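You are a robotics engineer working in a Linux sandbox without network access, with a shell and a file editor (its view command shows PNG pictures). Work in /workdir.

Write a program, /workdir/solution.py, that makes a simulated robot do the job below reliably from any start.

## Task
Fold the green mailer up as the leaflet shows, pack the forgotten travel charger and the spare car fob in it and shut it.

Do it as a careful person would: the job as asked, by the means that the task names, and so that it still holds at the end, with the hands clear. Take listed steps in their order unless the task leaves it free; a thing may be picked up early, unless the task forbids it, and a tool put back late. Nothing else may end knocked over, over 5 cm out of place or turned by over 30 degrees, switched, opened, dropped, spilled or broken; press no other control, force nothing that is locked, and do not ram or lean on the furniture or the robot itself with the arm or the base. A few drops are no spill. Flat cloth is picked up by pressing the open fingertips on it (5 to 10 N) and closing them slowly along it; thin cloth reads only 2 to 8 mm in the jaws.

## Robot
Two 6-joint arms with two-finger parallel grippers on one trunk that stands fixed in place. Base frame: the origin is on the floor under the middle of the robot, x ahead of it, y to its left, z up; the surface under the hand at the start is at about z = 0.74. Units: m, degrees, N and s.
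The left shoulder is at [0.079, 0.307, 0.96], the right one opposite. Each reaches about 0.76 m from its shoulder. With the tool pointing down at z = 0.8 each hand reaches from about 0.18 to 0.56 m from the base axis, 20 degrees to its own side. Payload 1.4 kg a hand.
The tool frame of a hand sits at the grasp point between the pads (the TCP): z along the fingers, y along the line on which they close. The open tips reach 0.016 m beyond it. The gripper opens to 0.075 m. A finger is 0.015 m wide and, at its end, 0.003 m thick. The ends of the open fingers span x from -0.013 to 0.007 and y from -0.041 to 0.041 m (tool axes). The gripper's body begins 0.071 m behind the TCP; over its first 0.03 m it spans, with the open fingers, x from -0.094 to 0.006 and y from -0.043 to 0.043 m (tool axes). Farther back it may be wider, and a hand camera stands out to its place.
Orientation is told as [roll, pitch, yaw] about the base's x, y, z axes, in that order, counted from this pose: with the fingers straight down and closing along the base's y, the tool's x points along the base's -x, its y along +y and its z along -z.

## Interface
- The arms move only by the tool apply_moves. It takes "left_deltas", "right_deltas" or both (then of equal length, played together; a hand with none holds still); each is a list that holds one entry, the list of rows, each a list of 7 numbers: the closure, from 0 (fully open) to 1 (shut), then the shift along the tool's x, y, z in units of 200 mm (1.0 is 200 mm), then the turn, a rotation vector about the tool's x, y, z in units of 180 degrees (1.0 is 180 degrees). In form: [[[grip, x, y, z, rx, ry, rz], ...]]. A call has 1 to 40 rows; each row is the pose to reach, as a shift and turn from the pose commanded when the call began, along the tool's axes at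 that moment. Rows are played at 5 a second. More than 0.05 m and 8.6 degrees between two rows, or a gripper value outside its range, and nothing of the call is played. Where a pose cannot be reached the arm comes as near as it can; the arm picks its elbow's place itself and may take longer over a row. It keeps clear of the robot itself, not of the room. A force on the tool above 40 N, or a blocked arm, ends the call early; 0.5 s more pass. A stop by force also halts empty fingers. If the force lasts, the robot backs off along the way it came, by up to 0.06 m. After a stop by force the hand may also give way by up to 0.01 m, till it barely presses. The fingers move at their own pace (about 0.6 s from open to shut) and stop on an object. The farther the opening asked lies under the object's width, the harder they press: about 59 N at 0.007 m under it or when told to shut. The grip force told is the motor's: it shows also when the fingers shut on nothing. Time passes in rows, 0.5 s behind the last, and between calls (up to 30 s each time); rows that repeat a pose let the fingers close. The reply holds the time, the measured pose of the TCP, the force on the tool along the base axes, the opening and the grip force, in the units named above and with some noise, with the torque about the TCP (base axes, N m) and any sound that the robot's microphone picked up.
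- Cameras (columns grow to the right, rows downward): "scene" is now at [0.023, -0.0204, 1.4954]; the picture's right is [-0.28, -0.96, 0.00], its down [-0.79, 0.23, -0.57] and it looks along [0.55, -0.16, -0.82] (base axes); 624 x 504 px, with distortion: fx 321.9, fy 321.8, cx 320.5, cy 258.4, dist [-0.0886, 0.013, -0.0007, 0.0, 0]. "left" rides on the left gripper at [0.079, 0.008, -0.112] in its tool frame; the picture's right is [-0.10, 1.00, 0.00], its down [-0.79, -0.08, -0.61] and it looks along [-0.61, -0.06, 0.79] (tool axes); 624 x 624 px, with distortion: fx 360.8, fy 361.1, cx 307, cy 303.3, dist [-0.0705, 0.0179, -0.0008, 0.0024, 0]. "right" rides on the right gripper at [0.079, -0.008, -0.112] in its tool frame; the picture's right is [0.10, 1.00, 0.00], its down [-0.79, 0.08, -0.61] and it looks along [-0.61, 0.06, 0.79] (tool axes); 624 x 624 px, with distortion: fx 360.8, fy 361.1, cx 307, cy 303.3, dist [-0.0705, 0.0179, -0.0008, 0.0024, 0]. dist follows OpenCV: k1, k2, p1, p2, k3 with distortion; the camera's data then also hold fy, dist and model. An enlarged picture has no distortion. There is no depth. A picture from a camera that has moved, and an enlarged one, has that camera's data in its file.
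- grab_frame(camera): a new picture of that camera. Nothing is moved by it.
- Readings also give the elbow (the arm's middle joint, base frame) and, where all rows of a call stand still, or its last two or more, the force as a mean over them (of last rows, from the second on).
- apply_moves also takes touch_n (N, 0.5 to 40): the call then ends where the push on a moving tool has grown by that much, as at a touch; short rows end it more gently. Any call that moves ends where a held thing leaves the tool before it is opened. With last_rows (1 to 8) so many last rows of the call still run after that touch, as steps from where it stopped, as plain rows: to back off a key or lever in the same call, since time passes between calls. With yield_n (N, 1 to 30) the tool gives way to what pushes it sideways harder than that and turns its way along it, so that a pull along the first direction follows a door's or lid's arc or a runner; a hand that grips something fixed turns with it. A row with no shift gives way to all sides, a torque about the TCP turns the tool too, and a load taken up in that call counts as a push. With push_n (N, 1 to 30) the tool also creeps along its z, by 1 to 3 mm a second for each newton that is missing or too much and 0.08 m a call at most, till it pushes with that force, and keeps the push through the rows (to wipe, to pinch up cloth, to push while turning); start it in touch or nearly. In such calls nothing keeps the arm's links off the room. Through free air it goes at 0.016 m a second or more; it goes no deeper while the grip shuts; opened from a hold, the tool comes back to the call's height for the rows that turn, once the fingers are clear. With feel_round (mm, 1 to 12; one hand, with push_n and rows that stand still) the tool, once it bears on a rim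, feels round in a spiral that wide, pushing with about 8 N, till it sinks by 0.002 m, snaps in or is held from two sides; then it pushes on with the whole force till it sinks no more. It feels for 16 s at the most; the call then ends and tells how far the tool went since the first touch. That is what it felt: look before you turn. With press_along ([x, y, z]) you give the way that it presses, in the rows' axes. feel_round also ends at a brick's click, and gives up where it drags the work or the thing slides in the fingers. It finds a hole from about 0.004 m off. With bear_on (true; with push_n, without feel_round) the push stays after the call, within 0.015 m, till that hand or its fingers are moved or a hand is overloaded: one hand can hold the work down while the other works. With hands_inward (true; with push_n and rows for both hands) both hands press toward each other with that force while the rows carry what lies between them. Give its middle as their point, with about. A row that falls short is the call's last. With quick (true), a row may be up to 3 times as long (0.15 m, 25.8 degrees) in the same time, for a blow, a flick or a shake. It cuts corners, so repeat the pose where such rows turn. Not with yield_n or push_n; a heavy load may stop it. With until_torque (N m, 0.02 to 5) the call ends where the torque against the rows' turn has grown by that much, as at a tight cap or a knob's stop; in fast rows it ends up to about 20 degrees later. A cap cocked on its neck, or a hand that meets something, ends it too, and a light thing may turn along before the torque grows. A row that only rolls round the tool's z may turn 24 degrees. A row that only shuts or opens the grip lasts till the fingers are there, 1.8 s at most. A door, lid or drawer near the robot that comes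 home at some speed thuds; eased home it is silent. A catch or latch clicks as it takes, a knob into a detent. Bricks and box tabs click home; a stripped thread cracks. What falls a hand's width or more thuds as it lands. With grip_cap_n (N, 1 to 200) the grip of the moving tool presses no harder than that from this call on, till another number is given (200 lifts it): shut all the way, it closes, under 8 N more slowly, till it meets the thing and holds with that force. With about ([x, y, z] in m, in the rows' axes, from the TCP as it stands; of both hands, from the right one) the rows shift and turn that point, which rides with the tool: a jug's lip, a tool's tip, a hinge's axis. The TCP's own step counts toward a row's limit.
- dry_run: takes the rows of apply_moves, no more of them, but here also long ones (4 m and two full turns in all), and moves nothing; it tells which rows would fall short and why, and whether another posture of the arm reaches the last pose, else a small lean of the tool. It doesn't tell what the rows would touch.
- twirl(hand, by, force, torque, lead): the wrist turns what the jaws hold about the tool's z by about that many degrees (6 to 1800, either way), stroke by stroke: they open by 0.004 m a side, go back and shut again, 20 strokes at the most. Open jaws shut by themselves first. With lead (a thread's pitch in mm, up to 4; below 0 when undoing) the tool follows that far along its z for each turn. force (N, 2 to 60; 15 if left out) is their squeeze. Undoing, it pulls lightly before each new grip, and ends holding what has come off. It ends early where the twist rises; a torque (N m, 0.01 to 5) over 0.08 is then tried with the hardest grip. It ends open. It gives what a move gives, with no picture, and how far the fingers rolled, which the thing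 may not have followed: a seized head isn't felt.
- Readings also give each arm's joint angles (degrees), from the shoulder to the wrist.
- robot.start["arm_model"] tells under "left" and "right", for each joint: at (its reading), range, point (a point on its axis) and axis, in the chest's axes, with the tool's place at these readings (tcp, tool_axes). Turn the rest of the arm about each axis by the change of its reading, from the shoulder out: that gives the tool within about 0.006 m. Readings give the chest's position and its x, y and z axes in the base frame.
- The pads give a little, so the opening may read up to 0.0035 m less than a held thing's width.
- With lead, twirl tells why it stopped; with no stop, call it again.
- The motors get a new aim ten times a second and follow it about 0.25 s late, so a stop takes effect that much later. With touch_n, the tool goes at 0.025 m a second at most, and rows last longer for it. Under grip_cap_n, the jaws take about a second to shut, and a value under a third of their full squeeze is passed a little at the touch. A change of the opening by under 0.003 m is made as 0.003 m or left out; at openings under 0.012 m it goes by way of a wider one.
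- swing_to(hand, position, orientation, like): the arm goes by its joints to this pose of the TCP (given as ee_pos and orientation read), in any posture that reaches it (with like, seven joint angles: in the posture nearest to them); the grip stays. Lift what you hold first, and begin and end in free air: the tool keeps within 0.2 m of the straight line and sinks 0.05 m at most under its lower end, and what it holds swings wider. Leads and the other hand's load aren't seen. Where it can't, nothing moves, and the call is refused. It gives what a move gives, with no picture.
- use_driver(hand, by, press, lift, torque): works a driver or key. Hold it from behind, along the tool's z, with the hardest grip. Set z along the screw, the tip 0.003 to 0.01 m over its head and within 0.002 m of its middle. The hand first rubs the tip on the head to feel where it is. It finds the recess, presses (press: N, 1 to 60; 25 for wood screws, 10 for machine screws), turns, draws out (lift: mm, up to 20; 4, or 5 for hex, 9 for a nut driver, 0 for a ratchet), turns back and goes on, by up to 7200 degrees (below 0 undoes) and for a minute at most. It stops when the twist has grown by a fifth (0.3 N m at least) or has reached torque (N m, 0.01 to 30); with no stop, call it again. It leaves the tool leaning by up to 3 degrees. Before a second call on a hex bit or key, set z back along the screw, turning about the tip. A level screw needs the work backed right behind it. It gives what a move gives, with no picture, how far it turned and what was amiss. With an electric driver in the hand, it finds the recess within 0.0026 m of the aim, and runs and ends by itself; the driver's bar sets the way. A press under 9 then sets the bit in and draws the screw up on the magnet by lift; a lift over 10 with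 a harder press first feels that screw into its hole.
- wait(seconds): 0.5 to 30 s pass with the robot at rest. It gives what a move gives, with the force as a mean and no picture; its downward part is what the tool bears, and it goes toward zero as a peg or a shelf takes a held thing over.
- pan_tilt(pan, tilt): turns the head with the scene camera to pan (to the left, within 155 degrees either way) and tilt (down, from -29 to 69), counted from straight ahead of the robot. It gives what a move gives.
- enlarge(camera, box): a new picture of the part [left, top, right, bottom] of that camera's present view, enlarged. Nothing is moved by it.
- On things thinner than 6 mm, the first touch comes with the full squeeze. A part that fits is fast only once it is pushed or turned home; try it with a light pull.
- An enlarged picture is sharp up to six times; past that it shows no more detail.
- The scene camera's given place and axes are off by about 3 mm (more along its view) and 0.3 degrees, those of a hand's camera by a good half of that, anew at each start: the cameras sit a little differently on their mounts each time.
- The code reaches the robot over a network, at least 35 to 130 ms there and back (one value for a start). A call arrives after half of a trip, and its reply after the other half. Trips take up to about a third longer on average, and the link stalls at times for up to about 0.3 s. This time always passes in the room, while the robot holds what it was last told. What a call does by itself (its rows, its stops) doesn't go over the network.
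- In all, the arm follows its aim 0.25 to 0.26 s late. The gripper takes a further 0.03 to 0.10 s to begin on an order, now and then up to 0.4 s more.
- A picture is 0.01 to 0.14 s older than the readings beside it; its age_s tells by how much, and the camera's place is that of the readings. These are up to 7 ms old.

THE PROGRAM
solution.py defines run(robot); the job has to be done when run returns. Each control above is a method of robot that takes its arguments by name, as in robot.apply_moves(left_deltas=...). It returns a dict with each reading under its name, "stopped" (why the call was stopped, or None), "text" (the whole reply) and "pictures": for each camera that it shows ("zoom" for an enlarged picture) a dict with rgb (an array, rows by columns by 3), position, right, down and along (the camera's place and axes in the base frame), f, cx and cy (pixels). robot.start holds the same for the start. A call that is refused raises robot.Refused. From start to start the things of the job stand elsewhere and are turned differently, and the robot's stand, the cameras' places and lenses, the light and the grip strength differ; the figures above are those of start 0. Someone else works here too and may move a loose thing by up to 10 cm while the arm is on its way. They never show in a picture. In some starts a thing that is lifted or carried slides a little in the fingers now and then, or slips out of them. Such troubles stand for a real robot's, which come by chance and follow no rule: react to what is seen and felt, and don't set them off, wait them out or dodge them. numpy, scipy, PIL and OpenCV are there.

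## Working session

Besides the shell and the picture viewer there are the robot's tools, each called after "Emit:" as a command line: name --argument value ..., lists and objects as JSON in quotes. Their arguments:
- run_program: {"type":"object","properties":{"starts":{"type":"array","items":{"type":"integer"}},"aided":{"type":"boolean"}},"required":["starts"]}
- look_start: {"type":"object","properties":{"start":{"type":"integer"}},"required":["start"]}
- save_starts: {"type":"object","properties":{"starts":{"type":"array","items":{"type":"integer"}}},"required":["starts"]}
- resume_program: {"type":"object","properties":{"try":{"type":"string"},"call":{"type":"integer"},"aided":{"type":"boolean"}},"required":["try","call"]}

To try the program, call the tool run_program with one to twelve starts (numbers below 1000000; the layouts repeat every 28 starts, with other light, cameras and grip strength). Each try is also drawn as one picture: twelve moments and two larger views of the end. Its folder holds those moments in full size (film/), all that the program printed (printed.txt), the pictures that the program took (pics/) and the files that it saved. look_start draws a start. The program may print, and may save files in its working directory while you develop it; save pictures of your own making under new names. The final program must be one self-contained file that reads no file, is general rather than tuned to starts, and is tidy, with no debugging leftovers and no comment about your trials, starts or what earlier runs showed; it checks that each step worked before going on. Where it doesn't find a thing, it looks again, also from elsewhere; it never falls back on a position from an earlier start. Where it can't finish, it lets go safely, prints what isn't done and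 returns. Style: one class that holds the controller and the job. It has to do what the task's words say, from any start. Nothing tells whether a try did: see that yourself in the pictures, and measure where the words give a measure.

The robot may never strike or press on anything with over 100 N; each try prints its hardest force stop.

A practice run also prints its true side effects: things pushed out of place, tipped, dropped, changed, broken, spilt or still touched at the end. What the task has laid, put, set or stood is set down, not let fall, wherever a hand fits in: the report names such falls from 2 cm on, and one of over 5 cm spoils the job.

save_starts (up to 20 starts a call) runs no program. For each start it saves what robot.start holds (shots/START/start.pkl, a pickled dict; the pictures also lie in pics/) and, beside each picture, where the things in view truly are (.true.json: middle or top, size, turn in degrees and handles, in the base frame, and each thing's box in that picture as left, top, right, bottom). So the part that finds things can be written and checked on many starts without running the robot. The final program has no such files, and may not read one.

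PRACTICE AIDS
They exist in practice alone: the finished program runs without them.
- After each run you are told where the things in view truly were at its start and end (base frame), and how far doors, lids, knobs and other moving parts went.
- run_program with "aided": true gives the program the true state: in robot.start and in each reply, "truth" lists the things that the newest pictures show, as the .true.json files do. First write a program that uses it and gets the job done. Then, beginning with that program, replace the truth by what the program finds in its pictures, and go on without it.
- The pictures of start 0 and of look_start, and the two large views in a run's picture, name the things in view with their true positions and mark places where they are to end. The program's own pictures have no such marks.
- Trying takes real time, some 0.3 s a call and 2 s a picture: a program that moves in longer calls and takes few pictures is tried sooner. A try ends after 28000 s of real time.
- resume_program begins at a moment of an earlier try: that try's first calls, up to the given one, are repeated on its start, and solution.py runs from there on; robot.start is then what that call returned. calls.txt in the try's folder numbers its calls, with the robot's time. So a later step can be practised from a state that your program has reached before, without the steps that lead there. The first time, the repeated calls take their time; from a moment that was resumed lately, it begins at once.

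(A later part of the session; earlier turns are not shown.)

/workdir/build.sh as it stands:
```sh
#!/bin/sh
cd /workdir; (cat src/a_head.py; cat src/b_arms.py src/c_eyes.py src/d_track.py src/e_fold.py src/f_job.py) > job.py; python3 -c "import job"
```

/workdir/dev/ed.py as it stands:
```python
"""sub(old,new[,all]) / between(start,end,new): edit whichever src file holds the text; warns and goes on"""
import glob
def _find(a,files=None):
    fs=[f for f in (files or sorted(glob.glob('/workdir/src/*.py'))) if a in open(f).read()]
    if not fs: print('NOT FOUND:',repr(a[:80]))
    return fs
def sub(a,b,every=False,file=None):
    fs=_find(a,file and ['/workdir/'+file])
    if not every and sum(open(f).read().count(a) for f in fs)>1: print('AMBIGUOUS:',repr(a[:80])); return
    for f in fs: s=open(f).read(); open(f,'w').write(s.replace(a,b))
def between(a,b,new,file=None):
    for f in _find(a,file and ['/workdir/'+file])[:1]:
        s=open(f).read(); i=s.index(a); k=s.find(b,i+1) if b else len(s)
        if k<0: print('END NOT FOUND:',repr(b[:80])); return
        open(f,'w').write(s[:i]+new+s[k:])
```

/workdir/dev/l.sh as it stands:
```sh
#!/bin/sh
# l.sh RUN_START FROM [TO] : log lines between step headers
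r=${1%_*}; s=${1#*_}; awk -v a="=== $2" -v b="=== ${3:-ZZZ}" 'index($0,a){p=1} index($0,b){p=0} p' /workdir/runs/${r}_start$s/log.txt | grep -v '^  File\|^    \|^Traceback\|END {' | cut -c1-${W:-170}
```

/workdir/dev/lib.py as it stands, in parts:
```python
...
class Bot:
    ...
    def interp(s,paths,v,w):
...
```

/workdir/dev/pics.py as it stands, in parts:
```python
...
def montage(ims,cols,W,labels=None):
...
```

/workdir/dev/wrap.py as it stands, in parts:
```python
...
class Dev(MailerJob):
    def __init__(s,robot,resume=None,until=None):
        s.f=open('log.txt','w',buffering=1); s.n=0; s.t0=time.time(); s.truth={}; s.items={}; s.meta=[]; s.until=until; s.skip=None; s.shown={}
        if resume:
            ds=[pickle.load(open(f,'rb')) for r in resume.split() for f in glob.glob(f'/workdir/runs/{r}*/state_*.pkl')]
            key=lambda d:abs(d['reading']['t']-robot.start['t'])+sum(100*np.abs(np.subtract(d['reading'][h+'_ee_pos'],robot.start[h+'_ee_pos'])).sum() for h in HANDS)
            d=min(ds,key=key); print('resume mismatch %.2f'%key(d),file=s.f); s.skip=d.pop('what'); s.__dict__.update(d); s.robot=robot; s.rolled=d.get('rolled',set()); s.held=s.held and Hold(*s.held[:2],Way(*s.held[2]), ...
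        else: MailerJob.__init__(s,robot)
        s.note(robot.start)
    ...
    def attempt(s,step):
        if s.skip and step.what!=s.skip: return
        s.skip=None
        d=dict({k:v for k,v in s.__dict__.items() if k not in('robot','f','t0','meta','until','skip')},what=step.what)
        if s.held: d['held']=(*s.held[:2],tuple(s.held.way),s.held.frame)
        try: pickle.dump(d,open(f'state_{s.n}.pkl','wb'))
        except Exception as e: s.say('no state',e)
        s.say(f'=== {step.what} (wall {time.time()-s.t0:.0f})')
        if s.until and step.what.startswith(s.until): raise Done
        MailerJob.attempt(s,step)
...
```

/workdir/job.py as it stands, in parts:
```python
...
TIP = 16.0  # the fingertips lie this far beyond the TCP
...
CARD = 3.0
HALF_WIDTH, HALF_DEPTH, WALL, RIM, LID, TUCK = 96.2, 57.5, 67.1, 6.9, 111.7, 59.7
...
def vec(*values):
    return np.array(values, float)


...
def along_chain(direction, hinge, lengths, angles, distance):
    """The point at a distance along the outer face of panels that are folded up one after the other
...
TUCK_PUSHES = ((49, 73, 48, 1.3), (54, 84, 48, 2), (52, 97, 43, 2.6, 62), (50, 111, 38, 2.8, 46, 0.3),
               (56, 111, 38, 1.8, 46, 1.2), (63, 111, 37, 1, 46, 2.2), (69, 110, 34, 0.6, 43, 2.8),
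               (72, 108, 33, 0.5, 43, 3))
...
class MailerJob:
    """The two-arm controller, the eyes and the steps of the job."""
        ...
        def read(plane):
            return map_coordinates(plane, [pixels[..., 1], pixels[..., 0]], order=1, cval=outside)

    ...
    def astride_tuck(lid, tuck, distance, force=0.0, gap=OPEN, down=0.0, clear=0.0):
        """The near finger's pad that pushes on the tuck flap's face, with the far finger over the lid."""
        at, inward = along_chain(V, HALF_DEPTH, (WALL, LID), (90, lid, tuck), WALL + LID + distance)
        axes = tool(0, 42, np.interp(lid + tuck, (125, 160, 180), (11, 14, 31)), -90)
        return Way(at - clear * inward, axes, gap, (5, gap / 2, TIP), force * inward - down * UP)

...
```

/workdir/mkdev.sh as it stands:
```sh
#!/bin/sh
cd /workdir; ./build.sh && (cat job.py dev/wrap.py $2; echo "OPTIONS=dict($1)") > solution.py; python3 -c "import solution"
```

```bash
cd /workdir; PYTHONPATH=dev python3 - <<'X'
from pics import *
ns=(566,569,586,589,621,624,656,659,691,694,725,735,738,769,772,785)
fs=[glob.glob(f'/workdir/runs/070_start4048/pics/{n}_*.png')[0] for n in ns]
montage([cv2.imread(f) for f in fs],4,380,[str(n) for n in ns])
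X
sed -n '/def on_tuck_edge/,$p' src/e_fold.py
```

```text
    def on_tuck_edge(lid, tuck, force=0.0, clear=0.0):
        """The fingers' slanted ridge that pushes the tuck flap's free edge toward the lid's hinge."""
        at = along_chain(V, HALF_DEPTH, (WALL, LID), (90, lid, tuck), WALL + LID + TUCK)[0]
        axes = tool(-90, np.interp(tuck, (47, 65, 90, 120), (14, 16, 23, 32)))
        radius = at - (0, HALF_DEPTH, WALL + CARD / 2)
        push = 100 * np.cross(U, radius) / (radius @ radius) - force * unit(radius)
        return Way(at - clear * axes @ unit(vec(-1, 0, 1)), axes, 0, (-16.3, 0, TIP - 11.3), push * (force > 0))

    @staticmethod
    def backstop(force=0.0, clear=0.0, height=0.0):
        """A fingertip behind the back wall that keeps the box from sliding."""
        return Way(vec(-10, 63.5 + clear, 48 + height), tool(0, 53, 14, 90), force=-force * V)

    def set_backstop(self, hand):
        self.move({hand: [BEHIND_BOX, self.backstop(0, 31, 20), self.backstop(0, 11), self.backstop()]}, 200)

    def clear_backstop(self, hand):
        self.move({hand: [self.backstop(0, 20), self.backstop(0, 31, 40), BEHIND_BOX]}, 200)
        self.stand_by()

    def train_lid(self, hand):
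        """Swings the lid down once, so that it stays half shut with the wings inside."""
        def pushes(first, last):
            return [self.on_tuck(lid, tuck + lid / 14, 24, lid / 40) for lid in np.linspace(first, last, 4)]

        stop, start, tuck = OTHER[hand], self.mailer["lid"], self.mailer["tuck"]
        ready = self.on_tuck(start, tuck, 24, clear=15)
        self.move({hand: [shifted(ready, 110, 0, 40), shifted(ready, 0, 0, 25), ready]}, 200)
        self.move({hand: pushes(start, 50)}, 80)
        self.set_backstop(stop)
        self.move({hand: pushes(50, 71), stop: [self.backstop(force) for force in (0, 0.3, 0.6, 1)]}, 80)
        self.wait(4)
        clear = self.on_tuck(37, tuck, 24, clear=35)
        self.move({hand: [self.on_tuck(55, tuck + 2, 24), self.on_tuck(37, tuck, 24), clear,
                          shifted(clear, 140, 0, 10)], stop: [self.backstop()]}, 150)
        self.mailer["lid"] = 38.0
        self.clear_backstop(stop)

    def curl_tuck(self, hand):
        """Bends the tuck flap further by its edge, so that a push on its face no longer slips."""
        stop, lid, tuck = OTHER[hand], self.mailer["lid"], self.mailer["tuck"]
        ready = self.on_tuck_edge(lid, tuck, clear=14)
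        self.move({hand: [shifted(ready, 150, 0, 40), shifted(ready, 0, 0, 30), ready]}, 200)
        self.set_backstop(stop)
        self.move({hand: [self.on_tuck_edge(lid, tuck + 2, 0.5), self.on_tuck_edge(lid, max(tuck + 5, 65), 1.8),
                          self.on_tuck_edge(lid - 2, 90, 2.5), self.on_tuck_edge(lid - 4, 122, 3.2)],
                   stop: [self.backstop(force) for force in (0, 0.5, 1, 1.8)]}, 60)
        self.wait(5)
        clear = self.on_tuck_edge(lid, 66, clear=20)
        self.move({hand: [self.on_tuck_edge(lid - 2, 90, 1), self.on_tuck_edge(lid, 66), clear,
                          shifted(clear, 0, 0, 25), shifted(clear, 150, 0, 40)], stop: [self.backstop()]}, 100)
        self.clear_backstop(stop)

    @staticmethod
    def astride_tuck(lid, tuck, distance, force=0.0, gap=OPEN, down=0.0, clear=0.0):
        """The near finger's pad that pushes on the tuck flap's face, with the far finger over the lid."""
        at, inward = along_chain(V, HALF_DEPTH, (WALL, LID), (90, lid, tuck), WALL + LID + distance)
        axes = tool(0, 42, np.interp(lid + tuck, (125, 160, 180), (11, 14, 31)), -90)
        return Way(at - clear * inward, axes, gap, (5, gap / 2, TIP), force * inward - down * UP)

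    def tuck_in(self, hand):
        """Pushes the tuck flap in high over the front wall, and then the lid down till the flap stays inside.
        The finger slides toward the crease at first. The arm gives way, so each stage's lag is made up for."""
        stop, start = OTHER[hand], (self.mailer["lid"], self.mailer["tuck"], 51)
        ready = self.astride_tuck(*start, clear=35)
        self.move({hand: [shifted(ready, 150, 0, 20), ready, self.astride_tuck(*start, clear=8)]}, 200)
        self.set_backstop(stop)
        lag = np.zeros(3)
        for stage in ((*start, 0.5), *TUCK_PUSHES):
            way = self.astride_tuck(*stage)
            self.move({hand: [way._replace(at=way.at + lag)], stop: [self.backstop(0.9 * stage[3])]}, 55, glide=True)
            slid = max(self.where(stop).at[1] - self.backstop().at[1], 0) * V
            miss = (way.at + slid - self.where(hand, way.point).at) * (V + UP)
            lag = np.clip(lag + 0.8 * miss, -11, 11)
        eased = shifted(self.astride_tuck(70, 102, 33, gap=50), *slid)
        clear = shifted(eased, 0, -14, 6)._replace(gap=OPEN, point=(5, OPEN / 2, TIP))
        path = [eased._replace(force=0.5 * V - 1.5 * UP), clear, shifted(clear, 0, 0, 65), shifted(clear, 150, 0, 80)]
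        self.move({hand: path, stop: [self.backstop(0, slid[1])]}, 100, glide=True)
        self.clear_backstop(stop)

    def draw_nearer(self):
        """Pushes a box that has been shoved away or askew back, with a fingertip of each hand behind it."""
        def behind(clear=0.0, height=0.0):
            return shifted(self.backstop(0, clear, height), 65, 0, 0)

        beside = BEHIND_BOX._replace(at=vec(160, 75, 100))
        goal = dict(self.goal, x=min(self.goal["x"], self.mailer["x"] - 10), y=self.mailer["y"])
        self.move(dict.fromkeys(HANDS, [beside, behind(22, 15), behind(8)]), 200)
        self.move(dict.fromkeys(HANDS, [behind()] * 2), 60, goal)
        self.mailer.update(goal)
        self.move(dict.fromkeys(HANDS, [behind(20), behind(25, 25), beside]), 200)
        self.stand_by()

    def press_lid(self, hand):
        def on_top(lid, force=0.0, clear=0.0):
            at, inward = along_chain(V, HALF_DEPTH, (WALL,), (90, lid), WALL + 88)
            return Way(at - (3.5 + clear) * inward, tool(0, 38), force=force * inward)

        lid = self.mailer["lid"]
        self.move({hand: [shifted(on_top(lid, clear=40), 110, 0, 10), on_top(lid, clear=25)]}, 200)
        self.move({hand: [on_top(lid), on_top(max(lid, 78), 3), on_top(90, 5), on_top(91, 8)]}, 60)
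        self.wait(7)
        self.move({hand: [on_top(90), on_top(90, clear=70)]}, 150)
        self.stand_by(hand)

    def work_on_lid(self, hand):
        """Does the next thing that the lid needs on its way down."""
        if self.mailer["lid"] < 30:
            return self.train_lid(hand)
        if self.mailer["x"] > 436 or (self.mailer["x"] > 375 and self.apart(self.goal)[1] > 11):
            return self.draw_nearer()
        if self.mailer["lid"] < 76:
            self.look_from_side(OTHER[hand])
        lid, tuck = self.mailer["lid"], self.mailer["tuck"]
        if lid > 73 or (lid > 57 and tuck > 96):
            return self.press_lid(hand)
        return self.curl_tuck(hand) if tuck < 59 else self.tuck_in(hand)
Traceback (most recent call last):
  File "<stdin>", line 1, in <module>
  File "/workdir/dev/pics.py", line 1, in <module>
    import glob,json,cv2,numpy as np,os
ModuleNotFoundError: No module named 'cv2'
```

View /workdir/tmp/a.png

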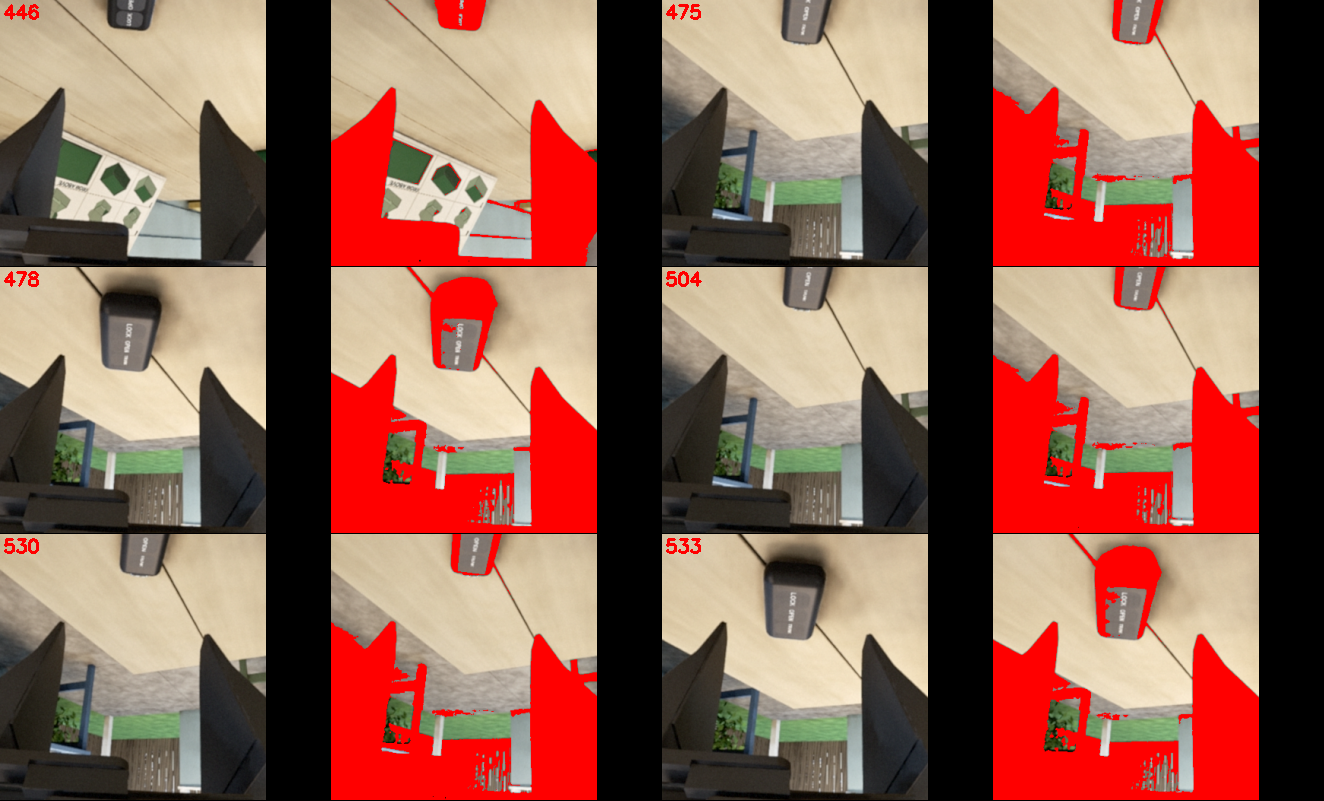

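```bash
cd /workdir; python3 - <<'X'
import sys; sys.path.insert(0,'/workdir/dev')
from pics import *
ns=(566,569,586,589,621,624,656,659,691,694,725,735,738,769,772,785)
fs=[glob.glob(f'/workdir/runs/070_start4048/pics/{n}_*.png')[0] for n in ns]
montage([cv2.imread(f) for f in fs],4,380,[str(n) for n in ns])
X
W=150 dev/l.sh 071_4048 "shut the lid" | grep -v "^\[[0-9]* t[0-9]*\]  [lr]\[[0-9]*,[0-9]*,[12][0-9][0-9]\]" | head -50; grep -n -A3 "^TUCK_PUSHES" src/a_head.py
```

```text
[507 t555] === shut the lid (wall 1174)
[511 t561]  l[0,-53,143] e[-3,2,3] F[1,-1,1] |  B91 L45 T62
[513 t565]  r[-10,64,48] e[0,2,-1] F[5,0,0] | 
[515 t567]  l[0,-72,98] e[-2,1,4] F[-1,0,2] r[-10,64,48] e[1,0,0] F[-3,0,1] |  L67
[518 t575]  l[140,-27,212] e[-1,1,-2] F[1,0,-1] r[-10,64,48] e[1,1,1] F[-1,-1,0] |  L39 T60
[523 t579] LOOK(2.1s) x409(+0.5) y4(-6.6) yaw-89(-0.2) L39(-0) T52(+5)
[525 t583]  r[186,-30,258] e[0,-1,2] F[0,1,0] | 
[528 t584] SIDE x409(+0.5) y4(-6.6) yaw-89(-0.2) L41(+2) T45(-1)
[530 t588]  l[0,-87,166] e[-1,0,2] F[1,-1,0] | 
[532 t592]  r[-10,64,48] e[0,0,-1] F[4,2,-1] | 
[534 t594]  l[0,-32,103] e[3,-3,-3] F[-3,0,2] r[-10,64,48] e[0,2,2] F[3,1,0] |  x411 yaw-91 L37 T117 charger[414, 45, -2, 13] fob[416, -20, -1, 11]
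[537 t604]  l[150,-91,187] e[0,1,1] F[1,-2,1] r[-10,64,48] e[1,2,1] F[-2,0,0] |  L39
[542 t609] LOOK(2.0s) x412(+0.5) y5(-6.1) yaw-92(+0.2) L41(+2) T58(-11)
[544 t613]  r[186,-30,258] e[1,2,-1] F[1,0,0] | 
[547 t614] SIDE x412(+0.5) y5(-6.1) yaw-92(+0.2) L41(+2) T67(-1)
[549 t617]  l[0,-67,147] e[-1,-1,1] F[0,0,1] | 
[551 t620]  r[-10,64,48] e[1,1,0] F[3,0,0] |  charger[412, 45, -2, 13]
[553 t621]  l[0,-64,139] e[-1,-2,1] F[-1,0,2] r[-10,64,48] e[1,-1,-1] F[2,2,-1] |  x409 T70 fob[414, -21, -2, 11]
[555 t622]  l[0,-67,117] e[1,0,1] F[1,0,0] r[-10,64,48] e[0,-2,0] F[0,0,0] |  L47 T80
[557 t623]  l[0,-65,99] e[1,1,2] F[-2,0,1] r[-10,64,48] e[0,-3,0] F[3,0,2] |  L52 T91
[559 t625]  l[0,-55,99] e[1,2,1] F[-2,0,1] r[-10,64,48] e[0,-3,0] F[3,-1,0] |  yaw-93 L49 T104
[561 t626]  l[0,-44,104] e[2,1,-1] F[-3,1,1] r[-10,64,48] e[0,-4,0] F[2,0,1] |  T118
[563 t627]  l[0,-46,95] e[1,1,0] F[0,0,1] r[-10,64,48] e[0,-4,0] F[2,0,1] |  L55
[565 t628]  l[0,-48,83] e[0,-1,-1] F[-2,1,2] r[-10,64,48] e[0,-3,-2] F[0,-1,0] |  L62
[567 t629]  l[0,-49,75] e[0,2,1] F[0,-1,3] r[-10,64,48] e[0,-3,-1] F[2,-1,1] |  L66 T123
[569 t630]  l[0,-52,69] e[0,4,4] F[-2,1,4] r[-10,64,48] e[0,-3,-2] F[1,-1,-1] |  L68
[571 t634]  l[150,-68,160] e[0,0,-3] F[3,-1,1] r[-10,64,48] e[0,-1,-1] F[1,0,0] |  L59 T106
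[576 t638] LOOK(2.0s) x410(+0.6) y5(-6.4) yaw-93(-0.0) L65(+6) T102(-4)
[578 t641]  r[186,-30,258] e[2,0,-2] F[3,-1,0] | 
[581 t643] SIDE x410(+0.6) y5(-6.4) yaw-93(-0.0) L61(+2) T104(-2)
[583 t645]  l[0,-5,138] e[-2,0,-1] F[-2,1,0] | 
[585 t648]  l[0,-31,72] e[3,3,-1] F[0,0,9] |  x405 y14 L91 T88 charger[407, 47, -2, 13] fob[410, -19, -2, 11]
[588 t658]  l[0,-30,144] e[1,0,-4] F[0,0,0] | 
[591 t660] LOOK(2.3s) x405(-0.1) y7(-7.0) yaw-93(-0.6) L94(+3) T83(-6)
181:TUCK_PUSHES = ((49, 73, 48, 1.3), (54, 84, 48, 2), (52, 97, 43, 2.6, 62), (50, 111, 38, 2.8, 46, 0.3),
182-               (56, 111, 38, 1.8, 46, 1.2), (63, 111, 37, 1, 46, 2.2), (69, 110, 34, 0.6, 43, 2.8),
183-               (72, 108, 33, 0.5, 43, 3))
184-DOUBLED = {"front ear": 90, "back ear": 90, "outer": 90, "rim": 82, "inner": 98}
```

View /workdir/tmp/a.png

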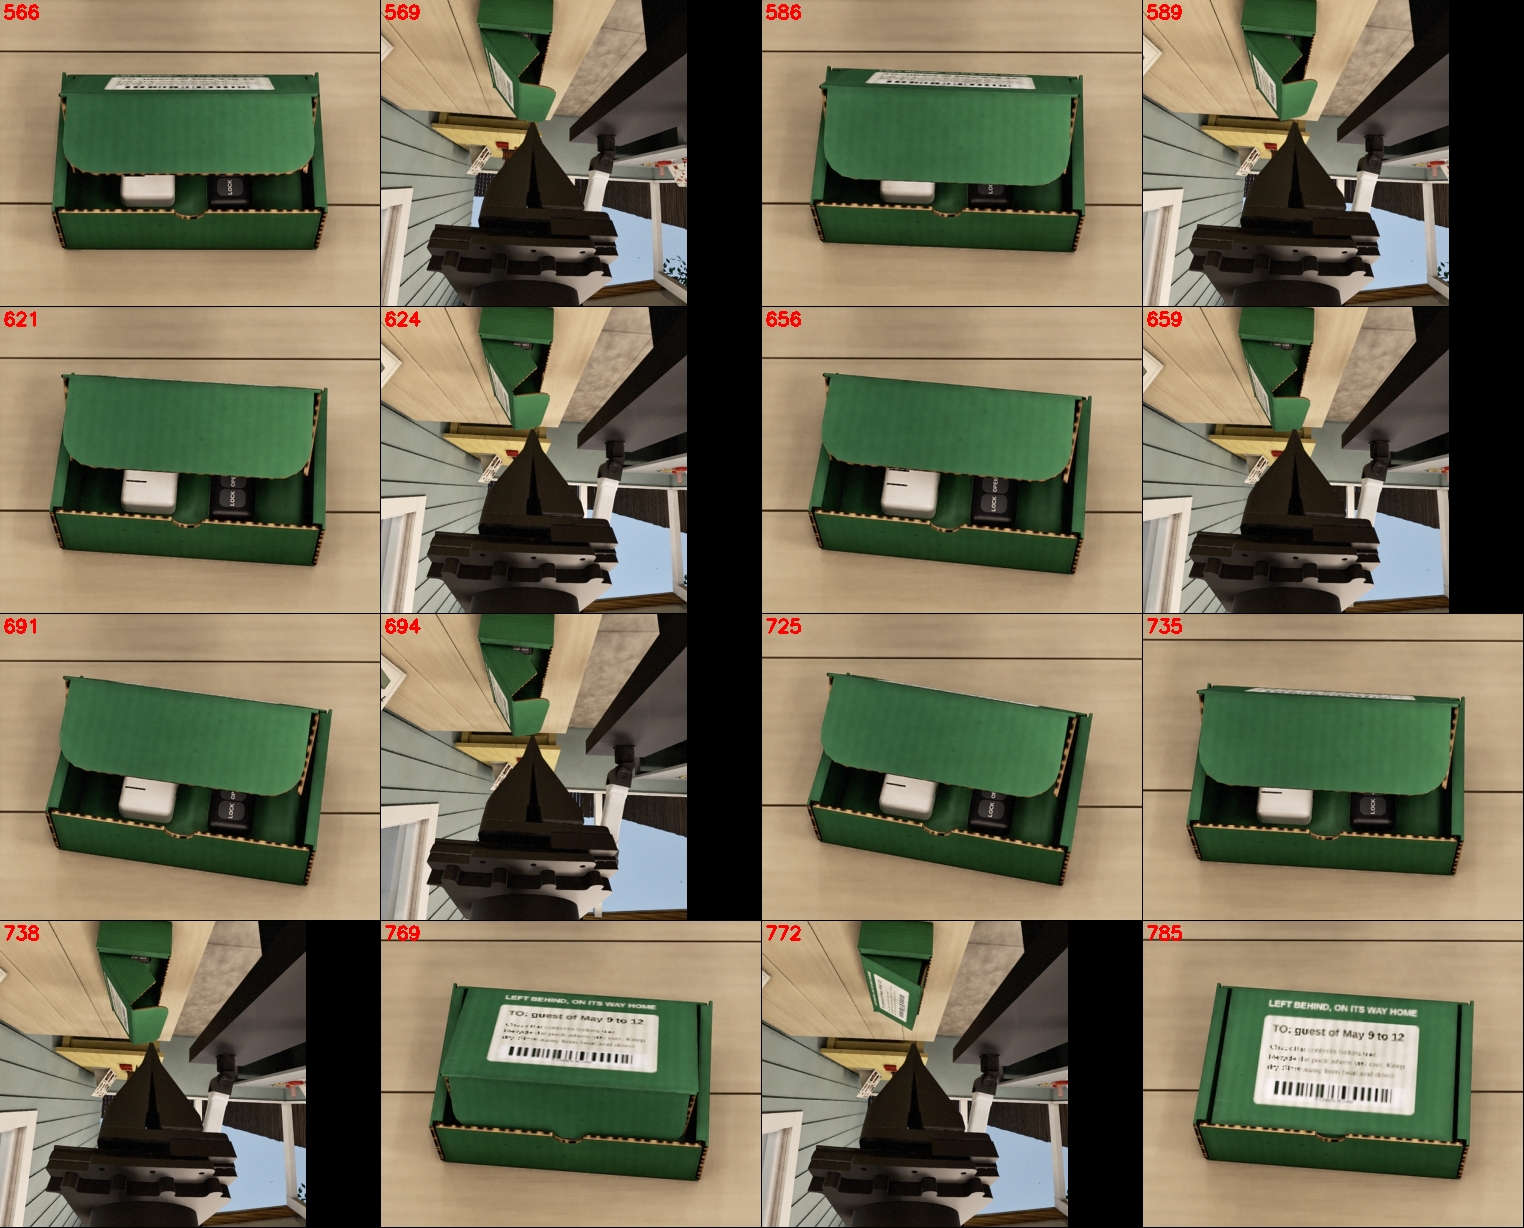

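```bash
cd /workdir; python3 - <<'X'
import glob,os,re
for R in ('064','065','066','068','069','070','071'):
    o=[]
    for d in sorted(glob.glob(f'/workdir/runs/{R}_*')):
        fs=sorted(glob.glob(d+'/pics/*.png'),key=lambda f:int(os.path.basename(f).split('_')[0]))
        k=''.join({'zoom':'z','scene':'S','left':'L','right':'R'}[os.path.basename(f)[:-4].split('_')[1]] for f in fs)
        tail=k[k.rfind('S'):]; o.append(f"{d.split('start')[1]}:{len(re.findall('zRz',tail.replace('z','zz')))}")
    print(R,' '.join(o))
for f in sorted(glob.glob('/workdir/runs/06[48]*/log.txt')+glob.glob('/workdir/runs/071*/log.txt')):
    L=open(f).read().split('=== shut the lid')
    if len(L)<2: continue
    st={}; out=[]
    for l in L[1].split('\n'):
        if '|' in l:
            for a,b in re.findall(r' (L|T|B|F|x)(-?\d+)',l.split('|')[1]): st[a]=int(b)
            if re.search(r' l\[0,-5\d,6\d\]| l\[0,-\d\d,[67]\d\] e\S+ F\S+ r\[-10',l): last=(dict(st),re.search(r'e\S+',l)[0])
            if re.search(r' l\[150,-[567]\d,1[56]\d\]',l): out.append(f"L{last[0].get('L')} T{last[0].get('T')} B{last[0].get('B')} {last[1]} -> L{st.get('L')} T{st.get('T')}")
    print(f[14:-8],out)
X
```

```text
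064 197:0 198:3 200:2 203:3 206:3 207:4 210:2 216:3 321:4 324:3 326:0 333:3
065 1008:3 1011:0 1013:3 1017:3 1023:3 1024:3 1025:3 1027:3 1029:5 1031:3 1034:3 1035:2
066 2017:0 2018:3 2019:3 2020:3 2022:3 2023:3 2024:3 2026:2 2027:2 2028:3 2029:3 2030:3
068 2017:3 2033:3 2045:3
069 3025:3 3029:3 3033:3 3039:3 3041:3 3042:3 3043:4 3044:3 3045:3 3046:2 3048:3 3049:3
070 4032:3 4034:3 4035:3 4036:3 4038:3 4040:3 4043:3 4045:0 4048:7 4055:3 4058:2 4059:3
071 4032:3 4045:3 4048:3
064_start198 ['L70 T118 BNone e[0,4,2] -> L64 T105']
064_start200 ['L70 T118 BNone e[0,4,2] -> L78 T100']
064_start203 ['L68 T120 BNone e[-3,6,6] -> L62 T106']
064_start206 ['L67 T118 B91 e[0,1,2] -> L62 T106']
064_start207 ['L67 T120 B91 e[0,5,3] -> L34 T120', 'L71 T120 B91 e[2,4,0] -> L60 T106']
064_start210 ['L77 T100 BNone e[0,0,0] -> L77 T100']
064_start216 ['L71 T117 BNone e[1,2,2] -> L68 T104']
064_start321 ['L67 T122 B91 e[0,3,3] -> L33 T122', 'L69 T120 B91 e[1,4,1] -> L62 T106']
064_start324 ['L67 T113 B91 e[-2,1,3] -> L67 T105']
064_start333 ['L67 T123 B91 e[1,3,1] -> L59 T106']
068_start2017 ['L72 T117 BNone e[2,3,1] -> L72 T104']
068_start2033 ['L70 T125 BNone e[1,4,4] -> L63 T106']
068_start2045 ['L69 T118 B91 e[1,2,3] -> L68 T105']
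071_start4032 ['L74 T119 BNone e[-2,7,6] -> L70 T103']
071_start4045 ['L67 T122 BNone e[-1,6,5] -> L61 T106']
071_start4048 ['L68 T123 B91 e[0,4,4] -> L59 T106']
```

```bash
cd /workdir; sed -n 8,30p src/a_head.py; sed -n '/^def tool/,/^def shifted/p;/^def along_chain/,/^def sprung/p' src/a_head.py; python3 - <<'X'
import sys; sys.path.insert(0,'/workdir')
from job import *
np.set_printoptions(precision=1,suppress=True)
def rep(st,true=None):
    w=MailerJob.astride_tuck(*st); lid,tuck=true or st[:2]
    tcp=w.at-w.axes@vec(*w.point); far=tcp+w.axes@vec(5,-w.gap/2,TIP); far2=tcp+w.axes@vec(-5,-w.gap/2,TIP)
    crease,n=along_chain(V,HALF_DEPTH,(WALL,),(90,lid),WALL+LID); edge=along_chain(V,HALF_DEPTH,(WALL,LID),(90,lid,tuck),WALL+LID+TUCK)[0]
    print(st,'near',w.at,'far',far,'far over lid %.1f'%(-(far-crease)@n),'from crease %.1f'%np.linalg.norm((far-crease)[1:]),'crease',crease,'edge',edge)
for st in TUCK_PUSHES[3:]: rep(st)
rep((70,102,33,0,50))
for st in ((75,106,28,.5,38,3),(75,106,28,.5,35,3),(78,104,23,.5,32,3)): rep(st)
for L,T in ((59,106),(56,106),(67,122)): print(L,T,along_chain(V,HALF_DEPTH,(WALL,LID),(90,L,T),WALL+LID+TUCK)[0])
X
```

```text
from collections import namedtuple

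import cv2
import numpy as np
from scipy.ndimage import binary_fill_holes, map_coordinates
from scipy.optimize import least_squares
from scipy.spatial.transform import Rotation

HANDS = ("left", "right")
OTHER = {"left": "right", "right": "left"}
SIDE = {"left": -1, "right": 1}
U, V, UP = np.eye(3)
TABLE = 740.0
AHEAD = {"x": 0.0, "y": 0.0, "yaw": -90.0}  # the frame of a mailer that faces the robot from its foot

TIP = 16.0  # the fingertips lie this far beyond the TCP
PALM = (6, 0, -71)  # the edge of the gripper's body between the fingers' roots, on the camera's side
OPEN = 75.0
FULL_GRIP, ITEM_GRIP, LIGHT_GRIP = 200, 25, 8
HEAD_TILT = 60
JOINTS = [0, 1, 3, 4, 5, 6]  # the entries of a joint reading that belong to real joints
STIFFNESS = 1000 * np.array([75, 75, 70, 10.5, 11, 10])  # of these joints, in N mm per radian

def tool(camera, lean=0.0, tilt=0.0, toward=0.0):
    """Fingers down with the camera on bearing `camera`; the hand leans toward the camera by
    `lean` and then toward the bearing `toward` by `tilt`."""
    upright = np.column_stack([heading(camera), heading(camera - 90), -UP])
    return spin(heading(toward + 90), tilt) @ spin(heading(camera + 90), lean) @ upright


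def shifted(way, *offset):
def along_chain(direction, hinge, lengths, angles, distance):
    """The point at a distance along the outer face of panels that are folded up one after the other
    from a hinge of the base, and the inward normal there."""
    point, slope = hinge * direction + CARD / 2 * UP, 0.0
    for length, angle in zip((*lengths, np.inf), angles):
        slope += np.radians(angle)
        point = point + min(distance, length) * (np.cos(slope) * direction + np.sin(slope) * UP)
        distance -= length
        if distance <= 0:
            break
    inward = np.cos(slope) * UP - np.sin(slope) * direction
    return point - CARD / 2 * inward, inward


def sprung_back(bends):
(50, 111, 38, 2.8, 46, 0.3) near [  0.  -41.9 105. ] far [ -0.    2.6 116.7] far over lid 0.1 from crease 38.7 crease [  0.  -27.1 141.5] edge [  0.  -48.9  84.4]
(56, 111, 38, 1.8, 46, 1.2) near [  0.  -45.1  94.4] far [ -0.   -1.9 110.1] far over lid -0.3 from crease 39.3 crease [  0.  -34.3 132.3] edge [  0.  -50.   73.2]
(63, 111, 37, 1, 46, 2.2) near [  0.  -47.4  82.7] far [ -0.   -6.  102.8] far over lid 0.1 from crease 39.6 crease [  0.  -41.3 120.6] edge [  0.  -49.8  60.1]
(69, 110, 34, 0.6, 43, 2.8) near [  0.  -48.9  74.7] far [ -0.  -11.7  96.3] far over lid -0.5 from crease 37.2 crease [  0.  -46.2 110. ] edge [  0.  -49.3  49. ]
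(72, 108, 33, 0.5, 43, 3) near [  0.  -50.2  70.1] far [ -0.  -13.4  92.3] far over lid -0.9 from crease 37.0 crease [  0.  -48.3 104.5] edge [  0.  -50.2  43.4]
(70, 102, 33, 0, 50) near [  0.  -53.5  74.3] far [-0.  -7.9 94.8] far over lid 0.8 from crease 41.2 crease [  0.  -47.  108.2] edge [  0.  -57.3  47.9]
(75, 106, 28, 0.5, 38, 3) near [  0.  -51.4  69.5] far [ -0.  -18.8  89.1] far over lid -1.5 from crease 32.7 crease [  0. -50.  99.] edge [  0.  -50.9  37.8]
(75, 106, 28, 0.5, 35, 3) near [  0.  -51.4  69.5] far [ -0.  -21.4  87.5] far over lid -3.7 from crease 30.8 crease [  0. -50.  99.] edge [  0.  -50.9  37.8]
(78, 104, 23, 0.5, 32, 3) near [  0.  -52.5  68.8] far [ -0.  -25.   85.3] far over lid -2.4 from crease 27.6 crease [  0.  -51.4  93.3] edge [  0.  -51.2  32.1]
59 106 [  0.  -55.1  68.9]
56 106 [  0.  -55.   74.7]
67 122 [  0.  -37.5  53. ]
```

```bash
cd /workdir; cp -r src tmp/src_075; PYTHONPATH=dev python3 - <<'X'
from ed import *
sub('''(72, 108, 33, 0.5, 43, 3))''','''(73, 107, 30, 0.5, 40, 3.2), (76, 102, 26, 0.2, 37, 3.6))''')
sub('''self.astride_tuck(70, 102, 33, gap=50)''','''self.astride_tuck(73, 99, 28, gap=46)''')
X
sed -i "s/s.rolled=d.get('rolled',set());/s.rolled=d.get('rolled',set()); s.failed_grips={h:[] for h in HANDS};/; s/if k not in('robot','f','t0','meta','until','skip')/if k not in('robot','f','t0','meta','until','skip','failed_grips')/" dev/wrap.py; ./mkdev.sh "resume='071'" && echo built; sed -n 505,508p runs/071_start4048/calls.txt; ls runs/071_start4048/state_5*
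```

```text
built
505 553.2 s dry_run
506 555.3 s apply_moves
507 555.4 s enlarge
508 555.7 s dry_run
runs/071_start4048/state_507.pkl
```

Emit:
resume_program --try "071_start4048" --call 507 --aided true

```text
start 4048: the program ran to its end; ended at 667 s after 89 calls; force stops 0; side effects: none; picture: runs/078_start4048/film.png
truly, at the start (base frame, m): green mailer middle [0.386, -0.129, 0.741], turned -84.0 degrees; forgotten travel charger middle [0.536, 0.246, 0.75], turned 26.0 degrees; green mailer inside top [0.39, -0.128, 0.743], turned -84.0 degrees; spare car fob middle [0.486, -0.43, 0.748], turned -79.0 degrees; green mailer right inner wall middle [0.407, -0.331, 0.741], turned to 0.0 degrees (shut 90.0, open 0.0); green mailer right front ear middle [0.309, -0.256, 0.741], turned to -0.0 degrees (shut 90.0, open 0.0); green mailer right wall top middle [0.404, -0.295, 0.741], turned to 0.0 degrees (shut 90.0, open 0.0); green mailer right outer wall middle [0.4, -0.258, 0.741], turned to -0.0 degrees (shut 90.0, open 0.0); green mailer left inner wall middle [0.365, 0.073, 0.741], turned to 0.0 degrees (shut 90.0, open 0.0)
truly, at the end (base frame, m): green mailer middle [0.409, 0.013, 0.741], turned -92.0 degrees; green mailer inside top [0.413, 0.012, 0.743], turned -92.0 degrees; green mailer left wall top middle [0.412, 0.106, 0.809], turned to 89.8 degrees (shut 90.0, open 0.0); green mailer left front ear middle [0.38, 0.107, 0.774], turned to 89.5 degrees (shut 90.0, open 0.0); green mailer left outer wall middle [0.412, 0.109, 0.775], turned to 89.6 degrees (shut 90.0, open 0.0); green mailer right wall top middle [0.405, -0.081, 0.809], turned to 89.5 degrees (shut 90.0, open 0.0); green mailer left inner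 wall middle [0.412, 0.102, 0.776], turned to 89.6 degrees (shut 90.0, open 0.0)
truly, parts that move: green mailer right inner wall turns from 90 (shut) to 0 (open) degrees: 0 at the start, 0 to 112.3 on the way, 89.9 at the end; green mailer right front ear turns from 90 (shut) to 0 (open) degrees: -0 at the start, -10.2 to 146.5 on the way, 89.5 at the end; green mailer right wall top turns from 90 (shut) to 0 (open) degrees: 0 at the start, 0 to 90.8 on the way, 89.5 at the end; green mailer right outer wall turns from 90 (shut) to 0 (open) degrees: -0 at the start, -0 to 90.9 on the way, 89.6 at the end; green mailer left inner wall turns from 90 (shut) to 0 (open) degrees: 0 at the start, 0 to 111.3 on the way, 89.6 at the end; green mailer right back ear turns from 90 (shut) to 0 (open) degrees: 0 at the start, -8.1 to 163.5 on the way, 89.5 at the end; green mailer front wall turns from 90 (shut) to 0 (open) degrees: 0 at the start, 0 to 139.9 on the way, 89.3 at the end; green mailer right lid wing turns from 90 (shut) to 0 (open) degrees: 0 at the start, 0 to 161.3 on the way, 94.1 at the end
The mailer is folded, packed and shut.
```

```bash
cd /workdir; head -1 runs/078_start4048/log.txt; W=150 dev/l.sh 078_4048 "shut the lid" | tail -26
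```

```text
resume mismatch 0.23
[547 t615] SIDE x412(+0.6) y5(-6.8) yaw-92(-0.7) L41(+2) T66(-2)
[549 t618]  l[0,-67,148] e[-1,-1,1] F[0,0,1] | 
[551 t621]  r[-10,64,48] e[1,1,0] F[4,1,-1] |  x410 fob[415, -20, -1, 11]
[553 t622]  l[0,-64,140] e[0,-2,0] F[0,0,1] r[-10,64,48] e[1,0,0] F[2,0,0] |  charger[412, 45, -2, 13]
[555 t623]  l[0,-66,118] e[0,-1,1] F[0,-1,1] r[-10,64,48] e[1,-2,0] F[-2,-2,2] |  L46 T80
[557 t624]  l[0,-65,99] e[0,1,1] F[0,0,1] r[-10,64,48] e[0,-2,0] F[1,0,1] |  L52 T91
[559 t625]  l[0,-55,100] e[1,1,0] F[1,-1,1] r[-10,64,48] e[-1,-2,0] F[4,0,0] |  L49 T104
[561 t626]  l[0,-43,104] e[0,3,0] F[-2,0,1] r[-10,64,48] e[0,-4,0] F[1,0,0] |  x408 yaw-93 L48 T120 fob[413, -21, -2, 11]
[563 t628]  l[0,-48,94] e[0,4,1] F[0,-1,1] r[-10,64,48] e[0,-4,0] F[-1,-1,1] |  L53
[565 t629]  l[0,-51,82] e[-1,3,1] F[-1,-1,3] r[-10,64,48] e[1,-2,-1] F[5,1,0] |  L60 T118
[567 t630]  l[0,-52,73] e[-1,5,3] F[1,0,4] r[-10,64,48] e[0,-3,-2] F[4,0,0] |  L65 T123
[569 t631]   !! stopped in row 2 (left hand): the held thing left the tool; the commanded pose is now the measured one
[571 t632]  l[0,-55,68] e[-2,7,7] F[0,1,3] r[-10,64,48] e[1,-3,-1] F[0,0,1] |  L67
[573 t634]   !! stopped in row 2 (left hand): the held thing left the tool; the commanded pose is now the measured one
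[575 t634]   !! stopped in row 1 (left hand): the held thing left the tool; the commanded pose is now the measured one
[577 t636]  l[0,-60,64] e[0,7,4] F[1,0,3] r[-10,64,48] e[0,0,1] F[3,1,-1] |  L76 T120 charger[410, 46, -2, 13]
[579 t640]  l[150,-69,160] e[-1,-1,-2] F[2,0,1] r[-10,64,48] e[1,-1,0] F[-1,-1,0] |  T102 charger[412, 46, -2, 13] fob[415, -21, -1, 11]
[581 t642]  r[160,100,120] e[0,0,-3] F[4,-1,0] | 
[583 t644]  l[270,375,175] e[-3,-1,0] F[-2,0,0] r[270,375,175] e[-2,-2,-1] F[2,0,0] | 
[584 t644] LOOK(2.1s) x409(+0.4) y5(-6.6) yaw-92(-0.3) L76(+1) T80(-22)
[586 t648]  l[0,-21,119] e[-2,-4,2] F[0,0,0] | 
[588 t651]  l[0,-31,72] e[4,-3,-2] F[-1,0,9] |  y13 L91 T88
[591 t660]  l[0,-30,144] e[4,-3,-3] F[2,0,0] | 
[593 t662]  l[270,375,175] e[2,1,1] F[-2,0,0] | 
[594 t662] LOOK(1.6s) x409(+0.1) y6(-7.1) yaw-92(-0.4) L94(+3) T83(-6)
[596 t667]  l[490,290,200] e[0,1,0] F[1,1,0] r[490,290,200] e[1,0,-1] F[-2,1,-1] | 
```

```bash
cd /workdir; PYTHONPATH=dev python3 - <<'X'
from ed import *
sub('''(73, 107, 30, 0.5, 40, 3.2), (76, 102, 26, 0.2, 37, 3.6))''','''(73, 107, 30, 0.5, 43, 3.2), (76, 101, 26, 0.2, 42, 3.6))''')
sub('''self.astride_tuck(73, 99, 28, gap=46)''','''self.astride_tuck(73, 99, 28, gap=50)''')
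X
./mkdev.sh "resume='071'" && echo built
```

```text
built
```

Emit:
resume_program --try "071_start4048" --call 507 --aided true

```text
start 4048: the program ran to its end; ended at 666 s after 88 calls; force stops 0; side effects: none; picture: runs/079_start4048/film.png
truly, at the start (base frame, m): green mailer middle [0.386, -0.129, 0.741], turned -84.0 degrees; forgotten travel charger middle [0.536, 0.246, 0.75], turned 26.0 degrees; green mailer inside top [0.39, -0.128, 0.743], turned -84.0 degrees; spare car fob middle [0.486, -0.43, 0.748], turned -79.0 degrees; green mailer right inner wall middle [0.407, -0.331, 0.741], turned to 0.0 degrees (shut 90.0, open 0.0); green mailer right front ear middle [0.309, -0.256, 0.741], turned to -0.0 degrees (shut 90.0, open 0.0); green mailer right wall top middle [0.404, -0.295, 0.741], turned to 0.0 degrees (shut 90.0, open 0.0); green mailer right outer wall middle [0.4, -0.258, 0.741], turned to -0.0 degrees (shut 90.0, open 0.0); green mailer left inner wall middle [0.365, 0.073, 0.741], turned to 0.0 degrees (shut 90.0, open 0.0)
truly, at the end (base frame, m): green mailer middle [0.407, 0.014, 0.741], turned -93.0 degrees; spare car fob middle [0.411, -0.019, 0.751], turned -3.0 degrees; green mailer left wall top middle [0.412, 0.107, 0.809], turned to 89.9 degrees (shut 90.0, open 0.0); green mailer left front ear middle [0.38, 0.108, 0.774], turned to 89.5 degrees (shut 90.0, open 0.0); green mailer left outer wall middle [0.412, 0.11, 0.775], turned to 89.6 degrees (shut 90.0, open 0.0); green mailer right wall top middle [0.402, -0.079, 0.809], turned to 89.7 degrees (shut 90.0, open 0.0); green mailer left inner wall middle [0.412, 0.103, 0.776], turned to 89.4 degrees (shut 90.0, open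 0.0); green mailer left lid wing middle [0.413, 0.096, 0.781], turned to 94.9 degrees (shut 90.0, open 0.0)
truly, parts that move: green mailer right inner wall turns from 90 (shut) to 0 (open) degrees: 0 at the start, 0 to 89.7 on the way, 89.7 at the end; green mailer right front ear turns from 90 (shut) to 0 (open) degrees: -0 at the start, -0 to 89.5 on the way, 89.5 at the end; green mailer right wall top turns from 90 (shut) to 0 (open) degrees: 0 at the start, 0 to 89.9 on the way, 89.7 at the end; green mailer right outer wall turns from 90 (shut) to 0 (open) degrees: -0 at the start, -0 to 89.6 on the way, 89.6 at the end; green mailer left inner wall turns from 90 (shut) to 0 (open) degrees: 0 at the start, 0 to 89.4 on the way, 89.4 at the end; green mailer left lid wing turns from 90 (shut) to 0 (open) degrees: 95 at the start, 94.9 to 95 on the way, 94.9 at the end; green mailer right lid wing turns from 90 (shut) to 0 (open) degrees: 94.3 at the start, 94.1 to 94.3 on the way, 94.1 at the end; green mailer left wall top turns from 90 (shut) to 0 (open) degrees: 90.1 at the start, 89.9 to 90.1 on the way, 89.9 at the end
The mailer is folded, packed and shut.
```

```bash
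cd /workdir; W=130 dev/l.sh 079_4048 "shut the lid" | awk '/SIDE/{n++} n>=2' | tail -n +7
```

```text
[559 t624]  l[0,-55,99] e[1,1,1] F[-3,0,1] r[-10,64,48] e[0,-4,0] F[2,0,1] |  L50 T104 charger[412, 46, -4, 13]
[561 t626]  l[0,-43,104] e[0,4,1] F[-2,1,1] r[-10,64,48] e[0,-5,0] F[2,-1,1] |  L46 T121
[563 t627]  l[0,-49,94] e[0,5,2] F[1,-3,1] r[-10,64,48] e[0,-4,0] F[4,1,-1] |  L52 T120
[565 t628]  l[0,-52,81] e[-1,4,2] F[0,-1,3] r[-10,64,48] e[0,-3,-2] F[2,0,-1] |  L60 fob[412, -20, -3, 11]
[567 t629]  l[0,-53,72] e[-1,6,4] F[1,0,3] r[-10,64,48] e[0,-3,-2] F[1,0,0] |  y13 L64 T124 charger[410, 46, -3, 13]
[569 t630]  l[0,-57,67] e[-1,7,6] F[0,0,3] r[-10,64,48] e[1,-3,-2] F[0,0,0] |  x406 L67
[571 t631]  l[0,-61,64] e[0,8,5] F[-2,0,3] r[-10,64,48] e[1,-3,-3] F[1,1,0] |  L72 T121 charger[408, 47, -3, 13] fob[410, -19, -3,
[573 t635]  l[150,-69,160] e[1,-2,-2] F[1,-1,-1] r[-10,64,48] e[1,-2,-1] F[-1,1,0] |  L62 T106 charger[410, 47, -3, 13] fob[412, -
[575 t637]  r[160,100,120] e[0,-2,1] F[2,0,0] | 
[577 t639]  l[270,375,175] e[-3,-1,0] F[-3,-1,-1] r[270,375,175] e[-3,2,-2] F[2,0,1] | 
[578 t639] LOOK(2.0s) x408(+0.5) y7(-6.2) yaw-93(-0.5) L67(+6) T102(-4)
[580 t642]  r[186,-30,258] e[2,2,-3] F[0,0,0] | 
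[583 t644]  r[270,375,175] e[-1,6,1] F[1,1,0] | 
[583 t644] SIDE x408(+0.5) y7(-6.2) yaw-93(-0.5) L64(+2) T105(-1)
[585 t646]  l[0,-8,134] e[2,-5,1] F[1,1,1] | 
[587 t649]  l[0,-31,72] e[3,0,-2] F[-2,0,8] |  L91 T88
[590 t658]  l[0,-30,144] e[3,-1,0] F[-2,1,-1] | 
[592 t660]  l[270,375,175] e[1,-4,2] F[-2,0,-1] | 
[593 t660] LOOK(2.1s) x407(+0.2) y7(-7.0) yaw-94(-0.5) L94(+3) T83(-6)
[595 t666]  l[490,290,200] e[-1,0,-1] F[-1,-2,-1] r[490,290,200] e[0,0,0] F[0,0,0] | 
```

```bash
cd /workdir; python3 - <<'X'
import sys; sys.path.insert(0,'/workdir')
from job import *
np.set_printoptions(precision=1,suppress=True)
def rep(st,true=None):
    w=MailerJob.astride_tuck(*st); lid,tuck=true or st[:2]
    tcp=w.at-w.axes@vec(*w.point); far=tcp+w.axes@vec(5,-w.gap/2,TIP)
    crease,n=along_chain(V,HALF_DEPTH,(WALL,),(90,lid),WALL+LID)
    print(st,'near',w.at,'far',far,'far over lid %.1f'%(-(far-crease)@n),'from crease %.1f'%np.linalg.norm((far-crease)[1:]),'tilt',np.interp(sum(st[:2]), (125, 160, 180), (11, 14, 31)))
for st in ((72,108,33,.5,43,3),(73,107,30,.5,41,3.2),(74,100,28,0,43),(74,100,28,0,46),(75,95,26,0,46),(74,96,28,0,48),(74,92,28,0,50),(73,99,28,0,50)): rep(st)
print(WALL,HALF_DEPTH,CARD,LID,TUCK)
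X
```

```text
(72, 108, 33, 0.5, 43, 3) near [  0.  -50.2  70.1] far [ -0.  -13.4  92.3] far over lid -0.9 from crease 37.0 tilt 31.0
(73, 107, 30, 0.5, 41, 3.2) near [  0.  -50.8  71.3] far [ -0.  -15.7  92.4] far over lid -0.2 from crease 34.8 tilt 31.0
(74, 100, 28, 0, 43) near [  0.  -54.3  71.7] far [ -0.  -15.6  90.5] far over lid -0.6 from crease 35.4 tilt 25.9
(74, 100, 28, 0, 46) near [  0.  -54.3  71.7] far [ -0.  -12.9  91.8] far over lid 1.4 from crease 37.6 tilt 25.9
(75, 95, 26, 0, 46) near [  0.  -56.4  72.2] far [ -0.  -13.9  89.8] far over lid 0.5 from crease 37.3 tilt 22.5
(74, 96, 28, 0, 48) near [  0.  -56.2  72.1] far [ -0.  -11.9  90.4] far over lid 0.4 from crease 39.0 tilt 22.5
(74, 92, 28, 0, 50) near [  0.  -58.1  72.6] far [ -0.  -10.9  88.9] far over lid -0.8 from crease 40.4 tilt 19.1
(73, 99, 28, 0, 50) near [  0.  -54.7  73.7] far [-0.  -9.1 94.2] far over lid 3.5 from crease 40.7 tilt 24.2
67.1 57.5 3.0 111.7 59.7
```

```bash
cd /workdir; PYTHONPATH=dev python3 - <<'X'
from ed import *
sub('''(73, 107, 30, 0.5, 43, 3.2), (76, 101, 26, 0.2, 42, 3.6))''','''(73, 107, 30, 0.5, 42, 3.2), (75, 100, 27, 0.2, 43, 3.5), (74, 91, 28, 0, 50, 3.2))''')
sub('''self.astride_tuck(73, 99, 28, gap=50)''','''self.astride_tuck(72, 92, 29, gap=55)''')
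X
./mkdev.sh "resume='071'" && echo built
```

```text
built
```

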